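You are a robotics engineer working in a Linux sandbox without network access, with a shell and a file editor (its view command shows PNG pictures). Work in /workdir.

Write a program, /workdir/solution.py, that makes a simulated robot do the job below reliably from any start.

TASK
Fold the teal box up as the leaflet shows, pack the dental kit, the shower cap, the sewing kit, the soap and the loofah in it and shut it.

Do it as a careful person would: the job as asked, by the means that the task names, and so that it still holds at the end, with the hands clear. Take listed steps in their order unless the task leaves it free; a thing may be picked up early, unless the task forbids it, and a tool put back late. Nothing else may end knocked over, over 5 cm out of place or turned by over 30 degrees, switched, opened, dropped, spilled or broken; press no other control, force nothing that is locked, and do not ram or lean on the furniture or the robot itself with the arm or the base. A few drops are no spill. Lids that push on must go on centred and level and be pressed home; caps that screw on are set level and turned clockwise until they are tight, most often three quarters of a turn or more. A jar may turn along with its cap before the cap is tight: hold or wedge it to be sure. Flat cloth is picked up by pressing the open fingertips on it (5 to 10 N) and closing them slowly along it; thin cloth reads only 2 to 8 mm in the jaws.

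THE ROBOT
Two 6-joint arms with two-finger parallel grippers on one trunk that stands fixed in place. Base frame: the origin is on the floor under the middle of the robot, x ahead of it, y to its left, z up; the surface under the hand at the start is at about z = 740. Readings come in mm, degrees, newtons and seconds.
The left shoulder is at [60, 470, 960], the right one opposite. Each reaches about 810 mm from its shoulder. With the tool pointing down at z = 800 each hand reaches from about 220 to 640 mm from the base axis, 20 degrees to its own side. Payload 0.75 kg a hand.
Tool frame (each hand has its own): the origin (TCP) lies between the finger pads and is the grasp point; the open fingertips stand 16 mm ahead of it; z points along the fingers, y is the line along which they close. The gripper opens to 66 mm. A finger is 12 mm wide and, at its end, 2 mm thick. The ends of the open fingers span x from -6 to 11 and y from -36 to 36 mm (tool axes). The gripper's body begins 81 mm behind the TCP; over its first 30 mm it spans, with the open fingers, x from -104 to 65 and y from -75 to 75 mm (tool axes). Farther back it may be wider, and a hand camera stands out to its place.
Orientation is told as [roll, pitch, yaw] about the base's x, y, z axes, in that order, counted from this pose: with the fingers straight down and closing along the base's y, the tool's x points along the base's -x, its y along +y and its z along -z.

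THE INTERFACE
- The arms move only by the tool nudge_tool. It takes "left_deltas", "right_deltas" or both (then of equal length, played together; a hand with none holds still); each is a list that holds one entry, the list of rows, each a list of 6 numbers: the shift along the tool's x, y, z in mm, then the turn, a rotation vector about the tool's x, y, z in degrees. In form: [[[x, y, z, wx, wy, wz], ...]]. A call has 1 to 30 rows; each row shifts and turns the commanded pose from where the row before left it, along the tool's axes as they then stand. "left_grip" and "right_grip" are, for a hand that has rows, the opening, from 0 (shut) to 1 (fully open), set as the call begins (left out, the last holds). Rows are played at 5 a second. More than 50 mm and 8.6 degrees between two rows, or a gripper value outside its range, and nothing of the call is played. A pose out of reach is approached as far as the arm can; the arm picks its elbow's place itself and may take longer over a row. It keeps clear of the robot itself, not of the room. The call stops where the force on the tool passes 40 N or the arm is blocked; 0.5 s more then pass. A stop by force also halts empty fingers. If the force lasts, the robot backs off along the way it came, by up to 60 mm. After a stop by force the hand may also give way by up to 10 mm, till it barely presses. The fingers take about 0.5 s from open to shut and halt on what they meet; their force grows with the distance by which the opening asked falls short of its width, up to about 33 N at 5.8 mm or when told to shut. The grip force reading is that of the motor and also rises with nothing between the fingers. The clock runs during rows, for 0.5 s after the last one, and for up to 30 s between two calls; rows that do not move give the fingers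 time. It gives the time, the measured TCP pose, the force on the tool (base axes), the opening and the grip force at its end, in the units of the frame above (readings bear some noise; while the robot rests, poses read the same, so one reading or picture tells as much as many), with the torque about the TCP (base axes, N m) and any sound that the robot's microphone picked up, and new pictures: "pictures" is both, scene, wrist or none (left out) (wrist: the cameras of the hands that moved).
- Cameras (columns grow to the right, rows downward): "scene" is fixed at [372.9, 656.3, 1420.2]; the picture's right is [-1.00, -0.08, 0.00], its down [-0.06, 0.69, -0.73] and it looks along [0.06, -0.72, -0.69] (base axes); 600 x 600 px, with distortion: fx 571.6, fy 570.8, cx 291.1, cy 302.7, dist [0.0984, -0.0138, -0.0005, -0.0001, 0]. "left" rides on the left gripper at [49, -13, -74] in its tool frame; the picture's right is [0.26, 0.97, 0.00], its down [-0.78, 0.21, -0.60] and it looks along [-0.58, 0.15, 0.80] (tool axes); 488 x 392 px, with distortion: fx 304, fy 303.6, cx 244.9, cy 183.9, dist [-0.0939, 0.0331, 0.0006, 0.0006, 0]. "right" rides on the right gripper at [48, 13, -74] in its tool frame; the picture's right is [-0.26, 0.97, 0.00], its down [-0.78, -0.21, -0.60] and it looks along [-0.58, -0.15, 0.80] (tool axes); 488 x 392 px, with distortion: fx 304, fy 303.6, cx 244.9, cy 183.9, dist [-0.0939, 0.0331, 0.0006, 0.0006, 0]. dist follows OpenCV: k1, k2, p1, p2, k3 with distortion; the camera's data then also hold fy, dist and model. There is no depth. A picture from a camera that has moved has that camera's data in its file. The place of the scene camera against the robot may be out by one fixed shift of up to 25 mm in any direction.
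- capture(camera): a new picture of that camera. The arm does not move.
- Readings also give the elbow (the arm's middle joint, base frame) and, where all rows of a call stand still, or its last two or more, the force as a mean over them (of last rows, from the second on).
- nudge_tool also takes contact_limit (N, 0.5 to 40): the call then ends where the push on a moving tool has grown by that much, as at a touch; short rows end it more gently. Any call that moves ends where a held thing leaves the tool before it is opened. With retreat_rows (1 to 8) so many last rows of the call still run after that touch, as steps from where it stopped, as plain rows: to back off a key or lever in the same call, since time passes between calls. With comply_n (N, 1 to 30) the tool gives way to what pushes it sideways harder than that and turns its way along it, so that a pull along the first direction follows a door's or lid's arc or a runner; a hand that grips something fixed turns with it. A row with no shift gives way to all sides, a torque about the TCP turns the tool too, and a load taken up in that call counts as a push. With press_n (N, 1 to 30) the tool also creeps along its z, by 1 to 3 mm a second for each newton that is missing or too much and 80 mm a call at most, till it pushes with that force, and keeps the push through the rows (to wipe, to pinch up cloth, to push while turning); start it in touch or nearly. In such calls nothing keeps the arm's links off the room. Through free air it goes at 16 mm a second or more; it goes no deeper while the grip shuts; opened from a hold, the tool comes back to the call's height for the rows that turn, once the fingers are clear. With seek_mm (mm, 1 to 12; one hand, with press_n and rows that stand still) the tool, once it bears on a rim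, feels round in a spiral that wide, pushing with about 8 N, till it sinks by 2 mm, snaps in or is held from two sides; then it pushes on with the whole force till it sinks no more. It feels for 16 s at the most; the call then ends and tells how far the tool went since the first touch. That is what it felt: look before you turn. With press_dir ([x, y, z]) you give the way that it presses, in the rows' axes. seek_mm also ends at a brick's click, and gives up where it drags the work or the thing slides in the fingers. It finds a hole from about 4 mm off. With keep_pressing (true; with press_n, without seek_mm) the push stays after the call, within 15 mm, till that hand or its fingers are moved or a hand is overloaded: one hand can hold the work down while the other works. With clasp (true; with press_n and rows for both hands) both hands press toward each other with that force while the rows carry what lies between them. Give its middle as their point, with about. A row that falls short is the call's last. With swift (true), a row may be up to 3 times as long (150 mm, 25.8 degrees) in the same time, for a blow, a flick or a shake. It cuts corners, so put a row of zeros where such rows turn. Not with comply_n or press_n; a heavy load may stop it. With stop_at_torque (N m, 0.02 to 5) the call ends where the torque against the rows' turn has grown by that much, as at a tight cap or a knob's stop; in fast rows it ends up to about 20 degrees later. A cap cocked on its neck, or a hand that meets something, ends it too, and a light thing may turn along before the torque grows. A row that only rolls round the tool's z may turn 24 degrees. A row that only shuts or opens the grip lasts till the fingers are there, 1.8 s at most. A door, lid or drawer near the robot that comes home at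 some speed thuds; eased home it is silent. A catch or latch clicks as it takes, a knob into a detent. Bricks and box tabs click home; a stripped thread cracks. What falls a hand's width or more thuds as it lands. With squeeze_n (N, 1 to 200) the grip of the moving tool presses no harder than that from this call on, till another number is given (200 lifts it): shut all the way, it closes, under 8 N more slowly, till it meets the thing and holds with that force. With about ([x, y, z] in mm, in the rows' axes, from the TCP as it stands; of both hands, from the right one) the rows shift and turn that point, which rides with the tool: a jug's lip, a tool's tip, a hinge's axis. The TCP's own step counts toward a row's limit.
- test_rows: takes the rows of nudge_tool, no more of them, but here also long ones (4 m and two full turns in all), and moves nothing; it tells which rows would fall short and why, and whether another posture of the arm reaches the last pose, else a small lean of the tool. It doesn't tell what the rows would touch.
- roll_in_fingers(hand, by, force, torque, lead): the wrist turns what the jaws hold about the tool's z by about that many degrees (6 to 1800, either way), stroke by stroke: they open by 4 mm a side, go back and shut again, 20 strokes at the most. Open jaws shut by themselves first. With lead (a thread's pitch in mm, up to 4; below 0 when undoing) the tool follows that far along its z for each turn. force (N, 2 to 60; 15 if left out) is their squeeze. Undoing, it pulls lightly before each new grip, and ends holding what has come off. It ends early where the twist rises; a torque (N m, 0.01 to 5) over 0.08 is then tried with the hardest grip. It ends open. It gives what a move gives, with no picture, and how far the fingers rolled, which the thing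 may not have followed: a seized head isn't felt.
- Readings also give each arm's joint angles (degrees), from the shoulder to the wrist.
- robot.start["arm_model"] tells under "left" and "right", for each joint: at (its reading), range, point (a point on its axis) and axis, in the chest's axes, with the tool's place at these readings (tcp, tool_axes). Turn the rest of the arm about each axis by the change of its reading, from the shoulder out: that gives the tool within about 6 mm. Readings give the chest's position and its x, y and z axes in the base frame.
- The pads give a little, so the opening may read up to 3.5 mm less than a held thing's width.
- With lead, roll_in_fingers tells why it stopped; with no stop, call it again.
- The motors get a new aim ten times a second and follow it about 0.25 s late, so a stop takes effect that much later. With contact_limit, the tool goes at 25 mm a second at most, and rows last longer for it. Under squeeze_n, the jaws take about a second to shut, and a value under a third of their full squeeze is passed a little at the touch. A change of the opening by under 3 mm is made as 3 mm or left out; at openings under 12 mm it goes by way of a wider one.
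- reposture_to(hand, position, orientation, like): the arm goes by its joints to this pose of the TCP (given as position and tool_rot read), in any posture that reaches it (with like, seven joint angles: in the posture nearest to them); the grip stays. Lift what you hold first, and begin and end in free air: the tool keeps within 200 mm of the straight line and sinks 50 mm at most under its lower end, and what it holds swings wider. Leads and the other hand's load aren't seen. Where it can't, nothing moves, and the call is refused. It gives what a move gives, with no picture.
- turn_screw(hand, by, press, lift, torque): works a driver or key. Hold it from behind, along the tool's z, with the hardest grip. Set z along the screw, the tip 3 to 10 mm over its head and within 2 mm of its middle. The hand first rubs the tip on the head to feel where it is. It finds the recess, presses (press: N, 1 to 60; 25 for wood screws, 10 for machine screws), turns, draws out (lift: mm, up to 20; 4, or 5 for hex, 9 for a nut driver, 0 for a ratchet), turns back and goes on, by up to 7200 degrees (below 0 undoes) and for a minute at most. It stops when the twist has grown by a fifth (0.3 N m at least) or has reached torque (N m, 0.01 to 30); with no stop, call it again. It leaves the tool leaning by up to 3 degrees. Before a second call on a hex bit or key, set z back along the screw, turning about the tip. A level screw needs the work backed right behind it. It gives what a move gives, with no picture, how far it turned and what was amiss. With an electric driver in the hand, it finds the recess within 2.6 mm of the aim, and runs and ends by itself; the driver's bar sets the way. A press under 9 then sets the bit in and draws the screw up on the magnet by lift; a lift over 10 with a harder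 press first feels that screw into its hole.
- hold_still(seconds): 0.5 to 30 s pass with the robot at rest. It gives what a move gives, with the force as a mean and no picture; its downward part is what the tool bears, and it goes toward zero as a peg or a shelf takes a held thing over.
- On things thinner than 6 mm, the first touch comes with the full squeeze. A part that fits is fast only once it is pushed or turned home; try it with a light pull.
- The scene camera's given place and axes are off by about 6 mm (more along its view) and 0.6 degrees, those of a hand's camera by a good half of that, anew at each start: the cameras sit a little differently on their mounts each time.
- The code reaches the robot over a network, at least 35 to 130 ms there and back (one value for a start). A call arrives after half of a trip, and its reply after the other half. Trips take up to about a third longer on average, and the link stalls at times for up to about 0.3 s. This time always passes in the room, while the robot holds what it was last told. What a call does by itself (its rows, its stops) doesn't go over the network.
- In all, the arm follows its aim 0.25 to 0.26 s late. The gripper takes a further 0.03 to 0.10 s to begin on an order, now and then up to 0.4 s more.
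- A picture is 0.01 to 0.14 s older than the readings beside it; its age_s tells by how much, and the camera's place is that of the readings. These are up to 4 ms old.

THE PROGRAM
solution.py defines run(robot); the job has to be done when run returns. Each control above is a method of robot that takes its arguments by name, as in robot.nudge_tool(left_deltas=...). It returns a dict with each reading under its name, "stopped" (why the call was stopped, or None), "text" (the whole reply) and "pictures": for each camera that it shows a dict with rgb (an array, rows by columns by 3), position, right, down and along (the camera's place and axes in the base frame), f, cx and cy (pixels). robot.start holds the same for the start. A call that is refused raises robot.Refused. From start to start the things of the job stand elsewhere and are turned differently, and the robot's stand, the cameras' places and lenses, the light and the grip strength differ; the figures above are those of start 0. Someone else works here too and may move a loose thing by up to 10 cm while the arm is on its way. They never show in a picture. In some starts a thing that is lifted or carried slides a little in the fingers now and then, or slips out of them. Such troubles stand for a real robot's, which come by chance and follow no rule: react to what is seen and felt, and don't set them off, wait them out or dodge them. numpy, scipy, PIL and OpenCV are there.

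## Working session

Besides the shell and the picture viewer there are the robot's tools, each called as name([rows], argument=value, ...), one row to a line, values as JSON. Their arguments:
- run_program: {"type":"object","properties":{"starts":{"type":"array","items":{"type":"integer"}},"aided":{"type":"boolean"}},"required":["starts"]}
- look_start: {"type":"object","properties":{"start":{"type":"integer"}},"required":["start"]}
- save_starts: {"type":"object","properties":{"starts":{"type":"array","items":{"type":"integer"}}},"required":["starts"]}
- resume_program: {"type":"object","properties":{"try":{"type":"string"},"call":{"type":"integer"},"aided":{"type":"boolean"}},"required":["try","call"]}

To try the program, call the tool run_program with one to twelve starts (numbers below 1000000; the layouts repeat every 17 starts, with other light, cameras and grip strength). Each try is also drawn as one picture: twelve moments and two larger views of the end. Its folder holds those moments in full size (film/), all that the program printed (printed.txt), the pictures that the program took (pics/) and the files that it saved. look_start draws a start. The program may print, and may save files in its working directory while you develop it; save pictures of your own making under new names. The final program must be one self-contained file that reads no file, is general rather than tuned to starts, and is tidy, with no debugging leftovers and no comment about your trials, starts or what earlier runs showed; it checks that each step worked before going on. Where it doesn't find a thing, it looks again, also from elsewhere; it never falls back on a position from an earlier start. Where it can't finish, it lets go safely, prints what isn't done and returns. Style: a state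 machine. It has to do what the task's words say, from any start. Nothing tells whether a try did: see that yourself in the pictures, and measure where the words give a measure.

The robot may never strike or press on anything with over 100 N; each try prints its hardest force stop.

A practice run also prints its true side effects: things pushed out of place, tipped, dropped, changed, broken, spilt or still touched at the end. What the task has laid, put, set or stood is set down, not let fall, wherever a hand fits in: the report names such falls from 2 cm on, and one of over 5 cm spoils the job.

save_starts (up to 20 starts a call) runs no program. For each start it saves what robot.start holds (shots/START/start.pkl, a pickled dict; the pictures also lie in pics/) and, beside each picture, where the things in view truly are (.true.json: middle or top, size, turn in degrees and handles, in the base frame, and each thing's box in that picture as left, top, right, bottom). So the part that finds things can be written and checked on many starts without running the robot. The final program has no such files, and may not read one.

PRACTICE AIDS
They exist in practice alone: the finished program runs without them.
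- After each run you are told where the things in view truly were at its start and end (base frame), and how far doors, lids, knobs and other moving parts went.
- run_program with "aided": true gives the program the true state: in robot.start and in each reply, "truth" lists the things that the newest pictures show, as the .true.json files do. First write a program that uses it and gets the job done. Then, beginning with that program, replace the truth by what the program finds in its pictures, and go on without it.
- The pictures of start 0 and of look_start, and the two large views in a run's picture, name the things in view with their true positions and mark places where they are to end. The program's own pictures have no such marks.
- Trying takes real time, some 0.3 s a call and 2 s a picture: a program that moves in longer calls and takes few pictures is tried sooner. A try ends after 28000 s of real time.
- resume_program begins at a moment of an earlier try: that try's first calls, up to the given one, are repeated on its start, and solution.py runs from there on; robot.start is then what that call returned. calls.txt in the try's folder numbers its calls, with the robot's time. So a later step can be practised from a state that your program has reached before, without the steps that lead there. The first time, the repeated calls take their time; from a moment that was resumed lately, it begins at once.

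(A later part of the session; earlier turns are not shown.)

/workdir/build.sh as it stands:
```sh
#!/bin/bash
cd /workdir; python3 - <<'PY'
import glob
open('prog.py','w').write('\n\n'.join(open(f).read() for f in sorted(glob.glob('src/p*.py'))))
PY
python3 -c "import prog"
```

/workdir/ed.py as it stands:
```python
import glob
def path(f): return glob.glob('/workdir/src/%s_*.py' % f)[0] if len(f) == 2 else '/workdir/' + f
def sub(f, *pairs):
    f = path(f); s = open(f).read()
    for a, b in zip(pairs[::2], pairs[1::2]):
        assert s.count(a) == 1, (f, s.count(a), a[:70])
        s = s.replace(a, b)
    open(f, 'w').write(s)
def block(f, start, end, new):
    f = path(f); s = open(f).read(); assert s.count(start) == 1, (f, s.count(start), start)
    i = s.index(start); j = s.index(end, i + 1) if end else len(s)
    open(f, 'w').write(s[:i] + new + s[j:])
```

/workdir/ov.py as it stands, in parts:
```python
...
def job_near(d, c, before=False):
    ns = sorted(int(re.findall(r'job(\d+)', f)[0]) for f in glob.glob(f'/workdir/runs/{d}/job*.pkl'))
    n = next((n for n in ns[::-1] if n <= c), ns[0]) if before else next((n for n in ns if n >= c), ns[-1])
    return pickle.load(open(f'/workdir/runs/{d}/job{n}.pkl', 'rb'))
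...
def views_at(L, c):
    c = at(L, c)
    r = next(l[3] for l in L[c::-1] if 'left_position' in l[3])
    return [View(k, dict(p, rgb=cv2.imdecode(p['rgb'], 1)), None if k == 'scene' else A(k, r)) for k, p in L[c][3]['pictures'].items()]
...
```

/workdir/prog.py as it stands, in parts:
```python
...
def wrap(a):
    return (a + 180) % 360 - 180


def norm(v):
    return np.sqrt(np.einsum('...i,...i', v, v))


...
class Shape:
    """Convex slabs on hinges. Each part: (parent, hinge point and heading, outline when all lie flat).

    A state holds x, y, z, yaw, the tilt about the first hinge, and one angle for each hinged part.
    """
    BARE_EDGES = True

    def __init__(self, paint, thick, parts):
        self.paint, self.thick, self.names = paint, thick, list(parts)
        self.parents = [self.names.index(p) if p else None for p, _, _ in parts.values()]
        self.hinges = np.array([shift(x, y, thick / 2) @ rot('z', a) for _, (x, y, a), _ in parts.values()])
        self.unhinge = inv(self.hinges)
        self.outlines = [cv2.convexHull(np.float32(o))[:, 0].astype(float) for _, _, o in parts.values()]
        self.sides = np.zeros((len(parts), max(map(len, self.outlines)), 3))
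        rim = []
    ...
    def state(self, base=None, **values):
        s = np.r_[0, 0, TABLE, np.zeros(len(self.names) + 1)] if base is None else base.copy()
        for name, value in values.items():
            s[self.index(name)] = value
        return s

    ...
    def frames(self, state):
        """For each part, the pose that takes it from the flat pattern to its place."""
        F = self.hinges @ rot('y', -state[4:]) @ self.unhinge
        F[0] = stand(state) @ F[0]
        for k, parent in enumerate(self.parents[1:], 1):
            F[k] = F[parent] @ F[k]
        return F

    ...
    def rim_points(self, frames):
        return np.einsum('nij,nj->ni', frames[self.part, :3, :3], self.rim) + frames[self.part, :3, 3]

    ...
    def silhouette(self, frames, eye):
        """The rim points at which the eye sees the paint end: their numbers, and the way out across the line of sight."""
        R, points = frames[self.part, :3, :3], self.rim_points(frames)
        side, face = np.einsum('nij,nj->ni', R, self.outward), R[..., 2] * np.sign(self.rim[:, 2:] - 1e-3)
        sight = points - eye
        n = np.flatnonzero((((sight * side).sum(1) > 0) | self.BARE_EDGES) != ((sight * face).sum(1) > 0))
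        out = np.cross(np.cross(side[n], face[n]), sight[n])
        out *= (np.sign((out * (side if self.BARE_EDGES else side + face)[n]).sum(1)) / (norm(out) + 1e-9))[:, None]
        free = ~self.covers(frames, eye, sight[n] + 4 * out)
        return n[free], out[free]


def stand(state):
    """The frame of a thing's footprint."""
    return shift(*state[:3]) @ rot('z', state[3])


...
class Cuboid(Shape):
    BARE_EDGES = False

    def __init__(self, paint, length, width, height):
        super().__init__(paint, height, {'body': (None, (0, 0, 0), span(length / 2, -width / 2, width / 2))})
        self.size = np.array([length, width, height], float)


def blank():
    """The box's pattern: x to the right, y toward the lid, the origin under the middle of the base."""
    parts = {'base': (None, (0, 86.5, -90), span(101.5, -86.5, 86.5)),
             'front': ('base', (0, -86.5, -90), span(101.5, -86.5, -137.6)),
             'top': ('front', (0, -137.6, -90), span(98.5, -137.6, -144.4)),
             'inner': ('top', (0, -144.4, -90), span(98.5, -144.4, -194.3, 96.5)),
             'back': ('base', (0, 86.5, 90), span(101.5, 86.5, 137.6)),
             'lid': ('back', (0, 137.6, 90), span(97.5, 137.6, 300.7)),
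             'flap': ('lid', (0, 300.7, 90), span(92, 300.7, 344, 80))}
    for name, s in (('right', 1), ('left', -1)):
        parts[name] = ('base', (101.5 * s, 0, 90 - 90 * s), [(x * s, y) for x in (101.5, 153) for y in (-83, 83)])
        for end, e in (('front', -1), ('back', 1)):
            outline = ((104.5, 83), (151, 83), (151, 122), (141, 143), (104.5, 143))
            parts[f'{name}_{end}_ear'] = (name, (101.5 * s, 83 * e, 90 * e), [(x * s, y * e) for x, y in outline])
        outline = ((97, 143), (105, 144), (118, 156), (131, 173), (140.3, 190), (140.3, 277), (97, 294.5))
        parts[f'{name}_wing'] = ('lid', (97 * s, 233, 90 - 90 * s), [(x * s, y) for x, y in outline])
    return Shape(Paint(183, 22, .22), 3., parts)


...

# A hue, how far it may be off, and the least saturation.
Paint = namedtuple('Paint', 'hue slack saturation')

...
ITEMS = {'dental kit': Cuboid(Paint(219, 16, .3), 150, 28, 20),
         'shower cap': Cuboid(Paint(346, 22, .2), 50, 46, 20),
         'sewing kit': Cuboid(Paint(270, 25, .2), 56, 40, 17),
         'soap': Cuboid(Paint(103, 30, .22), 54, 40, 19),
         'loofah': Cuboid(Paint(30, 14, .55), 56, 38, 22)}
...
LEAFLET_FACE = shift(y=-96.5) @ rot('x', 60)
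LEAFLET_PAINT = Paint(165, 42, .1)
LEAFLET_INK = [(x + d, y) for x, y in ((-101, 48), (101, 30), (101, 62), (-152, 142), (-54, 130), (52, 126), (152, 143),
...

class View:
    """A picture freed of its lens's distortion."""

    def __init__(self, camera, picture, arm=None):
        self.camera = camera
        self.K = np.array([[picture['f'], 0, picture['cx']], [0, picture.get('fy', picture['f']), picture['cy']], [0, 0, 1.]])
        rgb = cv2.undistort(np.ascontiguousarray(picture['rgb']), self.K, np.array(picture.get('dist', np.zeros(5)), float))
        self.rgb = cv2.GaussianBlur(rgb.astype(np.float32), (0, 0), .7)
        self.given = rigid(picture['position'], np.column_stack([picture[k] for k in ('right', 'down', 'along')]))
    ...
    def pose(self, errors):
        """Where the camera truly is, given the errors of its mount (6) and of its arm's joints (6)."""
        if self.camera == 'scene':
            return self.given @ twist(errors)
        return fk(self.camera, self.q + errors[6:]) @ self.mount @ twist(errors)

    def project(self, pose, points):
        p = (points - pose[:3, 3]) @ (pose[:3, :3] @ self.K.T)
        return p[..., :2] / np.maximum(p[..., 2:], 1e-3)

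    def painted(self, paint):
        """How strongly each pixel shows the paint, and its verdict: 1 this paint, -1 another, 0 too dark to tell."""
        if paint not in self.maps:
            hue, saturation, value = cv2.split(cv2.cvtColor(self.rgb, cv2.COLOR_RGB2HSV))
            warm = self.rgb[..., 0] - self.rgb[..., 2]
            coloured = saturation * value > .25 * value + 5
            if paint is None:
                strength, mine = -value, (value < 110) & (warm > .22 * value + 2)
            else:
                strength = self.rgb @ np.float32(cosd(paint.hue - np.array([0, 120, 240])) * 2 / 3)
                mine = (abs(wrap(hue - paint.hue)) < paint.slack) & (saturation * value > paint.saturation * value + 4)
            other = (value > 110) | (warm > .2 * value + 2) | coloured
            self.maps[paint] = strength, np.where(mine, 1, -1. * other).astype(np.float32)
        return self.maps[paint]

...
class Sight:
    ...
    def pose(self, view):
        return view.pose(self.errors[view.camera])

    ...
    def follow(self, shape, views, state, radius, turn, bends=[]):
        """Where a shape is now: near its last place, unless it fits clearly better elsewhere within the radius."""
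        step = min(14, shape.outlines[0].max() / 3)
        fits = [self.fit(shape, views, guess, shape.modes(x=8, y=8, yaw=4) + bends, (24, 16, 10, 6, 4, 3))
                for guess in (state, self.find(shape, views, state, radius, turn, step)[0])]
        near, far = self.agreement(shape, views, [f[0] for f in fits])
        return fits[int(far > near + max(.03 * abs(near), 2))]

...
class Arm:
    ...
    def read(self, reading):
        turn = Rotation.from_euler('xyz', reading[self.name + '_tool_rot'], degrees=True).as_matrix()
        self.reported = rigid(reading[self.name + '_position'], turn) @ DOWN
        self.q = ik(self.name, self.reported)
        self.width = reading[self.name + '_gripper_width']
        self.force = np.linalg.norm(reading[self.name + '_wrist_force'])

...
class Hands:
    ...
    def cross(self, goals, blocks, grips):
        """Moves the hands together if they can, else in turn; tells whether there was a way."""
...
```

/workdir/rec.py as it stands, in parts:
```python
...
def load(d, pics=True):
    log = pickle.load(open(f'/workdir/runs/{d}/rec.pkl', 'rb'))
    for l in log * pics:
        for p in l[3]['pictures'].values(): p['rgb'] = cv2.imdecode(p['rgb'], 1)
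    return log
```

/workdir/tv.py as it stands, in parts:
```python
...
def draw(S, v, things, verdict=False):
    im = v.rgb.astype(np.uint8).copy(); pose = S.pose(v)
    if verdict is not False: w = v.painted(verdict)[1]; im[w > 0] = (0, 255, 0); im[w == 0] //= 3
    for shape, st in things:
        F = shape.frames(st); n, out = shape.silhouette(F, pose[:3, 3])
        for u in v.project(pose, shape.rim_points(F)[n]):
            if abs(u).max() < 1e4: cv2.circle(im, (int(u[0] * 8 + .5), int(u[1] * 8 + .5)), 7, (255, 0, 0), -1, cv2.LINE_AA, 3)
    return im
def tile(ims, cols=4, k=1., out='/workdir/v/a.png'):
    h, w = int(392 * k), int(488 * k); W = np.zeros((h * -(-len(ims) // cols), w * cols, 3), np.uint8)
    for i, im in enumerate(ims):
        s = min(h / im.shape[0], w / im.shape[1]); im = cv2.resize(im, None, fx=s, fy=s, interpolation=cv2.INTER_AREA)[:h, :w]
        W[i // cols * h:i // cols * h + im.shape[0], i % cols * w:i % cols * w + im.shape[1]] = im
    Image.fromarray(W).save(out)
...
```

View /workdir/v/a.png

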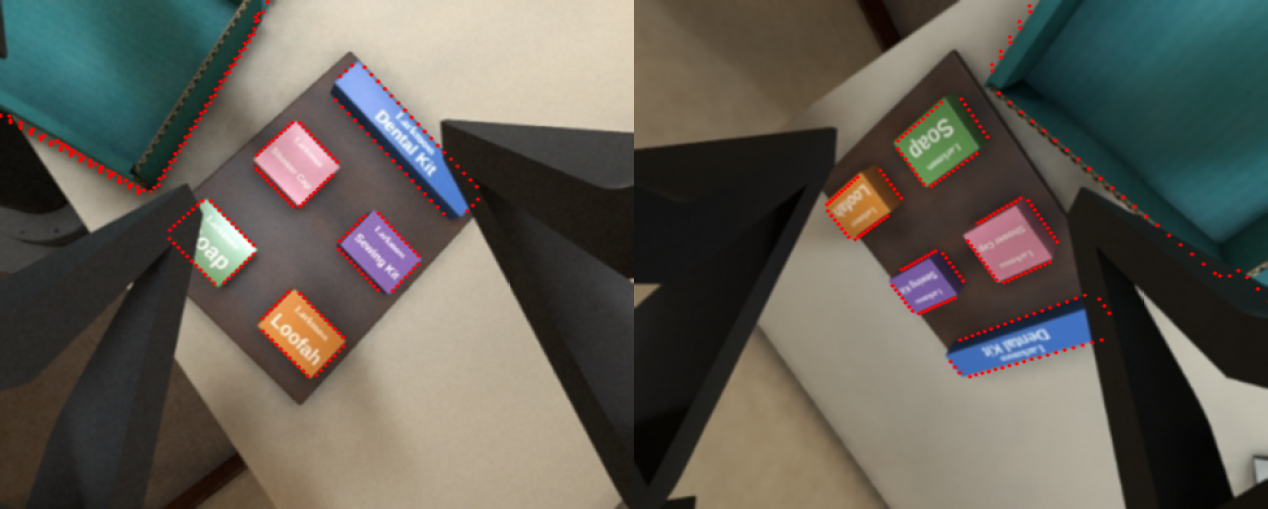

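```bash
cd /workdir && cat > vi.py <<'EOF'
"""offline check of item tracking: every single hand picture in which an item is near the middle"""
import sys, glob, rec, devjob, ov
from tv import *
rng = np.random.default_rng(0)
for d in sys.argv[1:]:
    L = rec.load(d, False); J = ov.job_near(d, 0); S = J['sight']; T = {}; res = []; first = None
    for l in L:
        T.update({t['name']: t for t in l[3].get('truth') or []})
        if l[0] <= J['calls']: first = dict(T); continue
        if not l[3]['pictures'] or 'scene' in l[3]['pictures']: continue
        v = ov.views_at(L, l[0])[0]; P = S.pose(v)
        for n, shape in ITEMS.items():
            t = T[n]; st = shape.state(x=t['centre'][0], y=t['centre'][1], z=t['centre'][2] - shape.size[2] / 2, yaw=t['yaw'])
            st[:2] += np.median([J['items'][k][:2] - first[k]['centre'][:2] for k in ITEMS], 0)
            at = v.project(P, st[None, :3])[0]; far = norm(st[:3] - P[:3, 3])
            if abs(at - [244, 170]).max() > 150 or far > 450 or st[2] > 750 or (far > 220 and rng.random() < .6): continue
            g = st + np.r_[rng.normal(size=2) * 3, 0, rng.normal() * 2, 0]
            s, _, pts = S.follow(shape, [v], g, 120, 90); s, _, pts = S.follow(shape, [v], s, 10, 90)
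            res.append((far < 220, pts >= 14, norm(s[:2] - st[:2]), abs((s[3] - st[3] + 45) % 90 - 45), abs(wrap(2 * (s[3] - st[3]))) > 90, l[0], n))
    for close in (1, 0):
        R = [r for r in res if r[0] == close]; ok = [r for r in R if r[1]]
        if ok: print(d, 'close' if close else 'far', len(R), 'seen', len(ok), 'err50/90', np.percentile([r[2] for r in ok], [50, 90]), 'yaw', np.percentile([r[3] for r in ok], [50, 90]), 'quad', sum(r[4] for r in ok), 'bad', [(r[5], r[6][:2], round(r[2]), round(r[3])) for r in ok if r[2] > 7 or r[3] > 6][:6])
EOF
python3 vi.py 076_start2 076_start15 067_start4; python3 - <<'EOF'
from ed import *
sub('p2', "    BARE_EDGES = True\n", "",
 "n = np.flatnonzero((((sight * side).sum(1) > 0) | self.BARE_EDGES) != ((sight * face).sum(1) > 0))", "n = np.flatnonzero((sight * face).sum(1) <= 0)",
 """        out = np.cross(np.cross(side[n], face[n]), sight[n])
        out *= (np.sign((out * (side if self.BARE_EDGES else side + face)[n]).sum(1)) / (norm(out) + 1e-9))[:, None]
""", "        out = across(np.cross(side[n], face[n]), sight[n], side[n])\n",
 "def stand(state):", '''def across(edges, sight, sides):
    """Unit vectors square to edges and to the lines of sight, toward the given sides."""
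    out = np.cross(edges, sight)
    return out * (np.sign((out * sides).sum(1)) / (norm(out) + 1e-9))[:, None]


def stand(state):''',
 "    BARE_EDGES = False\n\n", "",
 "        self.size = np.array([length, width, height], float)\n", '''        self.size = np.array([length, width, height], float)

    def silhouette(self, frames, eye):
        """The foot of the sides that the eye sees and, since these may lie in shadow, the whole rim of the top."""
        sight, side = self.rim_points(frames) - eye, self.outward @ frames[0, :3, :3].T
        n = np.flatnonzero((self.rim[:, 2] > 0) | ((sight * side).sum(1) < 0))
        return n, across(np.cross(side[n], [0, 0, 1]), sight[n], side[n])
''',
 "# A hue, how far it may be off, and the least saturation.\nPaint = namedtuple('Paint', 'hue slack saturation')",
 "# A hue, how far it may be off, the least saturation, and how much a dark pixel speaks against it.\nPaint = namedtuple('Paint', 'hue slack saturation dark', defaults=[.1])",
 "Paint(183, 22, .22)", "Paint(183, 22, .22, 0)", "Paint(165, 42, .1)", "Paint(165, 42, .1, 0)")
sub('p3', "np.where(mine, 1, -1. * other).astype(np.float32)", "np.select([mine, other], [1, -1], -paint.dark * (value > 0) if paint else 0).astype(np.float32)",
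 "1 this paint, -1 another, 0 too dark to tell", "1 this paint, -1 another, near 0 too dark to tell")
EOF
./build.sh; python3 vi.py 076_start2 076_start15 067_start4
```

```text
076_start2 close 23 seen 10 err50/90 [1.4 3.9] yaw [0.1 0.4] quad 1 bad [(553, 'sh', 14, 0)]
076_start2 far 84 seen 61 err50/90 [1.2 3.1] yaw [0.2 0.9] quad 0 bad []
076_start15 far 12 seen 4 err50/90 [3.7 4.8] yaw [0.7 0.9] quad 0 bad []
067_start4 close 10 seen 8 err50/90 [0.9 1.8] yaw [0.6 0.7] quad 0 bad []
067_start4 far 33 seen 26 err50/90 [1.9 5.8] yaw [0.4 0.8] quad 0 bad [(559, 'se', 14, 0), (580, 'so', 9, 0), (599, 'so', 8, 0)]
076_start2 close 23 seen 16 err50/90 [ 1.7 13.3] yaw [0.2 0.5] quad 0 bad [(520, 'sh', 13, 1), (527, 'sh', 13, 1), (547, 'sh', 13, 0), (553, 'sh', 13, 0)]
076_start2 far 84 seen 77 err50/90 [1.4 3.4] yaw [0.3 1.4] quad 3 bad [(494, 'lo', 8, 0), (498, 'se', 12, 2), (505, 'de', 47, 0), (510, 'lo', 12, 7), (543, 'sh', 3, 8)]
076_start15 close 8 seen 8 err50/90 [3.  3.2] yaw [0.6 0.6] quad 0 bad []
076_start15 far 12 seen 9 err50/90 [3.9 5.2] yaw [0.6 0.8] quad 0 bad []
067_start4 close 10 seen 9 err50/90 [0.7 1.7] yaw [0.7 0.8] quad 0 bad []
067_start4 far 33 seen 31 err50/90 [1.5 3.8] yaw [0.4 0.8] quad 0 bad [(510, 'de', 9, 0), (520, 'sh', 11, 1), (559, 'de', 4, 7), (580, 'de', 5, 7)]
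```

```bash
cd /workdir && python3 - <<'EOF'
s = open('vi.py').read()
s = s.replace("            res.append(", "            if (pts < 14 and far < 220 or pts >= 14 and norm(s[:2] - st[:2]) > 9) and (n, int(far) // 8) not in shown: shown[n, int(far) // 8] = [draw(S, v, [(shape, s)]), draw(S, v, [(shape, st)], shape.paint)]; print(l[0], n, pts, v.camera)\n            res.append(")
s = s.replace("rng = ", "shown = {}; rng = ") + "if shown: tile(sum(list(shown.values())[-6:], []), 4, .75)\n"
open('vi.py', 'w').write(s)
EOF
python3 vi.py 076_start2
```

```text
119 shower cap 0 right
498 sewing kit 22 right
505 dental kit 25 left
508 shower cap 6 right
508 sewing kit 6 right
510 loofah 20 right
520 shower cap 25 left
527 shower cap 24 left
527 soap 13 left
076_start2 close 23 seen 16 err50/90 [ 1.7 13.3] yaw [0.2 0.5] quad 0 bad [(520, 'sh', 13, 1), (527, 'sh', 13, 1), (547, 'sh', 13, 0), (553, 'sh', 13, 0)]
076_start2 far 84 seen 77 err50/90 [1.4 3.4] yaw [0.3 1.4] quad 3 bad [(494, 'lo', 8, 0), (498, 'se', 12, 2), (505, 'de', 47, 0), (510, 'lo', 12, 7), (543, 'sh', 3, 8)]
```

View /workdir/v/a.png

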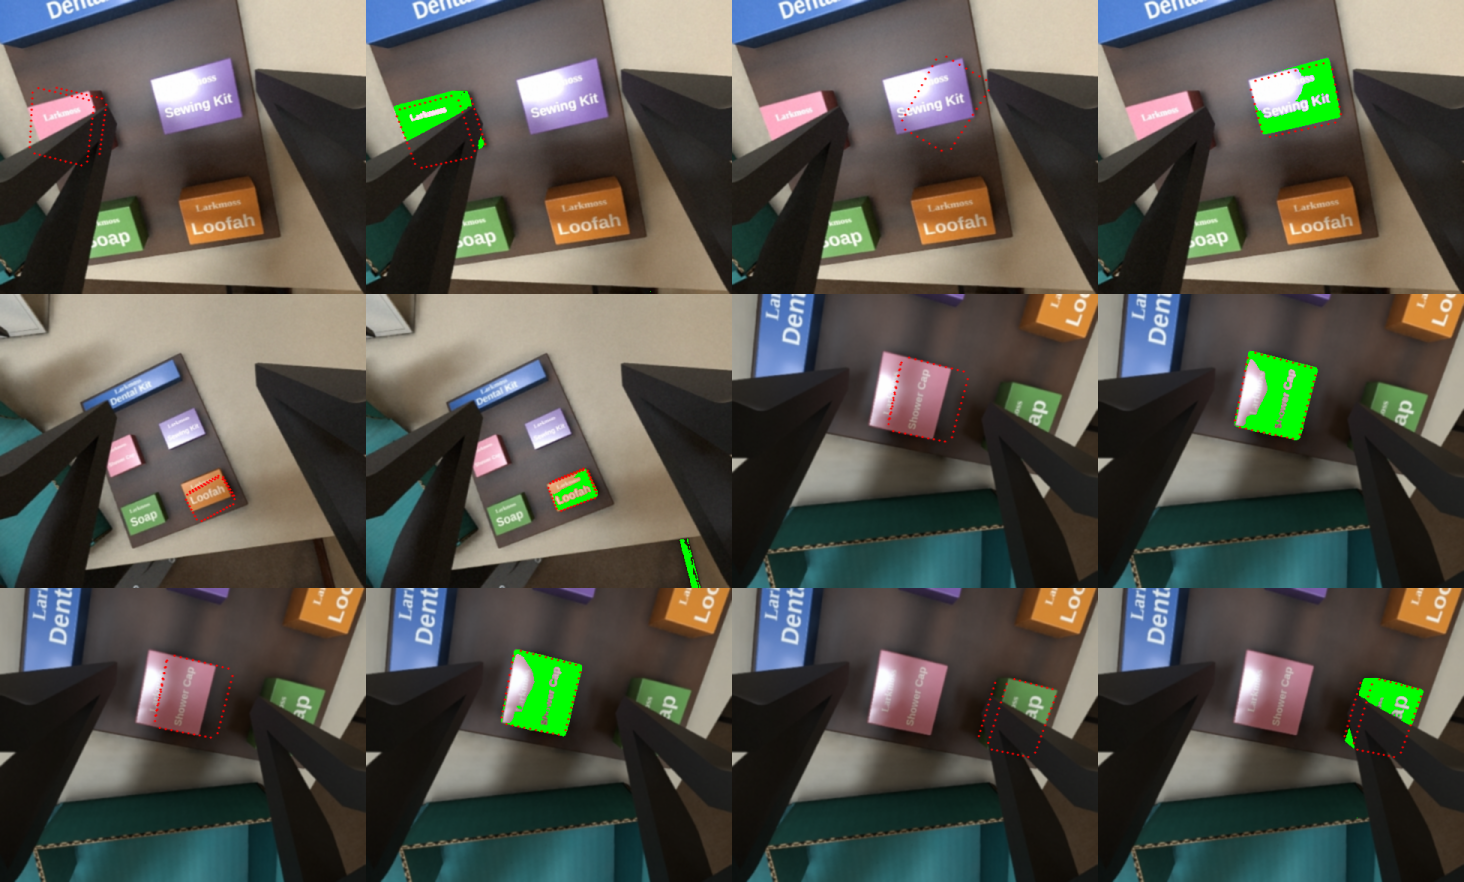

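```bash
cd /workdir && python3 - <<'EOF'
from ed import *
sub('p2', "# A hue, how far it may be off, the least saturation, and how much a dark pixel speaks against it.\nPaint = namedtuple('Paint', 'hue slack saturation dark', defaults=[.1])",
 "# A hue, how far it may be off, the least saturation, and whether it is a small glossy pack's.\nPaint = namedtuple('Paint', 'hue slack saturation glossy', defaults=[True])",
 "Paint(183, 22, .22, 0)", "Paint(183, 22, .22, False)", "Paint(165, 42, .1, 0)", "Paint(165, 42, .1, False)")
sub('p3', "            self.maps[paint] = strength, np.select([mine, other], [1, -1], -paint.dark * (value > 0) if paint else 0).astype(np.float32)\n",
 """            if paint and paint.glossy:
                other = np.where(other & (value < 230), 1, .2) * ~hulls(mine)
            self.maps[paint] = strength, np.where(mine, 1, -1. * other).astype(np.float32)
""", "near 0 too dark to tell", "about 0 if it cannot be told",
 "class View:", '''def hulls(mask):
    """The mask with each patch filled out to its convex hull, over lettering and glare."""
    filled = np.zeros(mask.shape, np.uint8)
    joined = cv2.morphologyEx(np.uint8(mask), cv2.MORPH_CLOSE, np.ones((5, 5)))
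    for patch in cv2.findContours(joined, cv2.RETR_EXTERNAL, cv2.CHAIN_APPROX_SIMPLE)[0]:
        cv2.fillConvexPoly(filled, cv2.convexHull(patch), 1)
    return filled > 0


class View:''')
EOF
./build.sh; python3 vi.py 076_start2 076_start15 067_start4
```

```text
119 shower cap 0 right
505 dental kit 24 left
508 shower cap 6 right
527 soap 13 left
076_start2 close 23 seen 18 err50/90 [0.9 2.7] yaw [0.1 0.3] quad 0 bad []
076_start2 far 84 seen 77 err50/90 [1.4 3.2] yaw [0.3 1.2] quad 2 bad [(494, 'lo', 8, 0), (505, 'de', 34, 0), (543, 'sh', 3, 8)]
076_start15 close 8 seen 8 err50/90 [3.  3.2] yaw [0.6 0.6] quad 0 bad []
076_start15 far 12 seen 11 err50/90 [3.9 5.2] yaw [0.6 0.8] quad 0 bad []
498 sewing kit 25 right
067_start4 close 10 seen 10 err50/90 [0.8 4.7] yaw [0.7 0.8] quad 0 bad [(498, 'se', 13, 1)]
067_start4 far 33 seen 29 err50/90 [1.4 2.3] yaw [0.4 0.8] quad 0 bad []
```

View /workdir/v/a.png

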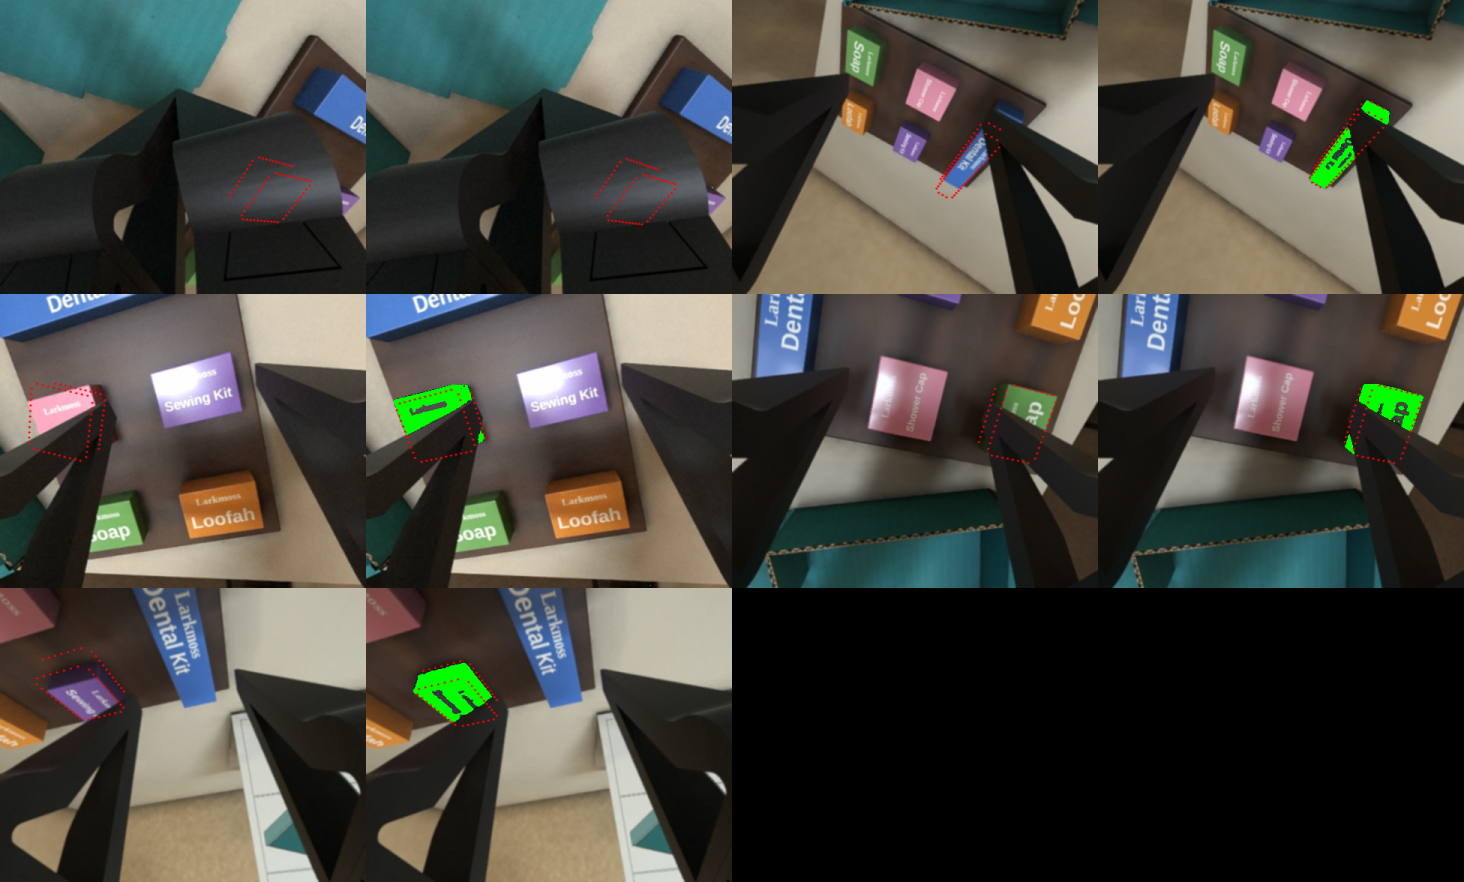

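```bash
cd /workdir && ls && cat dream.txt | tail -40 && wc -l src/*.py && cat cfg.json && nproc
```

```text
__pycache__
an1.py
an10.py
an11.py
an2.py
an3.py
an4.py
an5.py
an6.py
an7.py
an8.py
an9.py
bg.sh
brief.sh
build.sh
calls.sh
cfg.json
core.py
d1.txt
d2.txt
dev.py
dev_solution.py
devjob.py
dream.py
dream.txt
dreams
drift.py
drift2.py
dv.py
ed.py
exp1.py
f1.py
f2.py
f3.py
fake.py
fing.py
flow.sh
hold.py
l2.sh
last.sh
lay.py
layouts.pkl
leaflets.pkl
lib.py
mont.py
o1
o2
odd.py
ov.py
patch1.py
ph.py
pics
plan.pkl
prog.py
rec.py
runs
sh.py
shots
sk.py
sk2.py
sk3.py
solution.py
src
st.sh
start0
t1.py
t10.py
t10.txt
t11.py
t2.py
t3.py
t4.py
t5.py
t6.py
t7.py
t8.py
t9.py
top.py
tv.py
v
vb.py
vi.py
world.py
10 r:L20 l> ->[413 246 144  0] l:L24 rfe:L28 lfe:L28 rbe:L28 lbe:L25 l> ->[381 150 144  0] f:L28 i:L28 t:L28 l> ->[349 86 24  0] b:R28 l> ->[525  6 54 36] rw:L28 lw:R28 f:L28 l> ->[333 118 -12  0] se:r48 so:r24 sh:r12~ sh:r12 lo:r36~ lo:r12 l> ->[333 134 -18  0] l> ->[333 134 -12  0] l> ->[333 166 -18  0] l> ->[333 150 -18  0] l> ->[333 134 -18  0] l> ->[333 134 -12  0] TROUBLE(moving the box for shut keeps failing) | FAIL sim 783 calls 423 pics 187 cpu 220 low 17
11 r:L28 l> ->[388 182 89  0] l:R28 rfe:L28 lfe:L21 l> ->[420 166 131  0] rbe:L26 lbe:L16 f:L19 i:L27 t:L28 l> ->[340 278 167  0] b:L28 lw:L28 f:R28 l> ->[340 310 197 36] rw:R28 l> ->[340 86 317  0] sh:r24 se:r0 so:l36 lo:r12 l> ->[340 86 227  0] l> ->[340 70 227  0] l> ->[340 70 233  0] l> ->[340 70 227  0] l> ->[340 70 233  0] l> ->[340 70 227  0] TROUBLE(moving the box for shut keeps failing) | FAIL sim 716 calls 396 pics 173 cpu 192 low 16
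16 r:L28 l> ->[352 190 80  0] l:R28 l> ->[384 190 86  0] rfe:L18 lfe:L18 l> ->[480 174 104  0] rbe:L28 lbe:L16 l> ->[368 158 146  0] f:L28 i:L28 t:L28 l> ->[368 190 146  0] b:L28 lw:R28 l> ->[528 254 122 36] rw:L28 f:R27 l> ->[336 78 -40  0] sh:r36 se:r24 so:r12 lo:r0 l> ->[336 110 -46  0] l> ->[336 126 -46  0] de:l49~ de:l0 s:L17 | DONE sim 821 calls 434 pics 184 cpu 177 low 3
12 drag:l0 ->[312 242 80  0] r:L24 ->[312 242 80  0] board[ 51 -109] push:l30 left0 l> ->[376 226 170  0] l:L28 rfe:L28 lfe:L28 rbe:L21 lbe:L28 f:L21 i:L21 t:L28 b:L28 f:R28 l> ->[568 210 110 36] rw:L28 lw:R28 l> ->[440 242 32  0] board[-51 108] push:r42 left0 sh:l48 so:l48 de:l24 se:l12 lo:l24 s:L17 | DONE sim 742 calls 404 pics 158 cpu 148 low 13
2 r:L28 ->[274 194 43  0] board[ 83 -86] push:r30 left0 l> ->[386 98 61  0] l:R28 rfe:L22 lfe:R28 lbe:R13 l> ->[370 50 13  0] rbe:L28 f:R28 i:R28 t:R28 b:R28 l> ->[546 -78 37 36] rw:L28 lw:R28 f:L28 l> ->[322 34 -11  0] board[-83 86] push:r30 left0 sh:r12 se:r24 so:r0 lo:r0 de:l36~ de:l12 s:L20 | DONE sim 750 calls 413 pics 167 cpu 129 low 17
3 r:L28 l> ->[365 177 76  0] l:R28 l> ->[365 177 70  0] rfe:L22 ->[365 177 70  0] board[ 61 -104] push:r15 left1 l> ->[413 65 46  0] lfe:R28 rbe:L28 lbe:L28 l> ->[365 33 16  0] f:R28 i:R28 t:R28 b:R28 r> ->[ 525 -111  28  36] rw:L28 lw:R28 f:L28 l> ->[317 33  4  0] board[-60 103] push:r30 left1 de:r24 sh:r24 se:r0 so:l36 lo:r0 s:L20 | DONE sim 764 calls 415 pics 170 cpu 150 low 22
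5 r:L28 l> ->[350 197 79  0] l:R22 ->[350 197 79  0] board[ 67 -100] push:r30 left1 l> ->[398 149 133  0] rfe:L28 lfe:L17 rbe:L17 lbe:L25 f:L24 i:L28 t:L28 b:L28 lw:R28 l> ->[478 197 157 36] rw:L28 f:R28 l> ->[334 69 307  0] board[-66 99] push:r30 left1 sh:r24 se:r0 so:r24 lo:r12 l> ->[318 69 223  0] l> ->[350 133 235  0] l> ->[334 85 229  0] l> ->[350 101 223  0] l> ->[334 85 229  0] l> ->[350 101 223  0] TROUBLE(moving the box for shut keeps failing) | FAIL sim 758 calls 413 pics 176 cpu 166 low 17
6 r:L28 ->[290 231 44  0] board[ 73 -95] push:r30 left1 l> ->[370 183 164  0] l:L28 rfe:L28 lfe:L28 lbe:L28 l> ->[418 103 134  0] rbe:L26 f:L28 i:L28 t:L28 l> ->[402 231 164  0] b:L28 lw:R14 f:R28 l> ->[482 263 164 36] rw:L28 l> ->[338 119 320  0] board[-73 94] push:r30 left1 TROUBLE(no free way for the right hand) so:r36 sh:r12 se:l24 lo:l12 de:r0~ de:l24 s:L17 | DONE sim 809 calls 430 pics 179 cpu 138 low 14
   211 src/p1_geometry.py
   168 src/p2_shapes.py
   181 src/p3_vision.py
   230 src/p4_motion.py
   211 src/p5_strokes.py
   356 src/p6_plan.py
   105 src/p7_pack.py
   509 src/p8_job.py
  1971 total
{"troubles": 4, "folds": 3, "real": 3000}2
```

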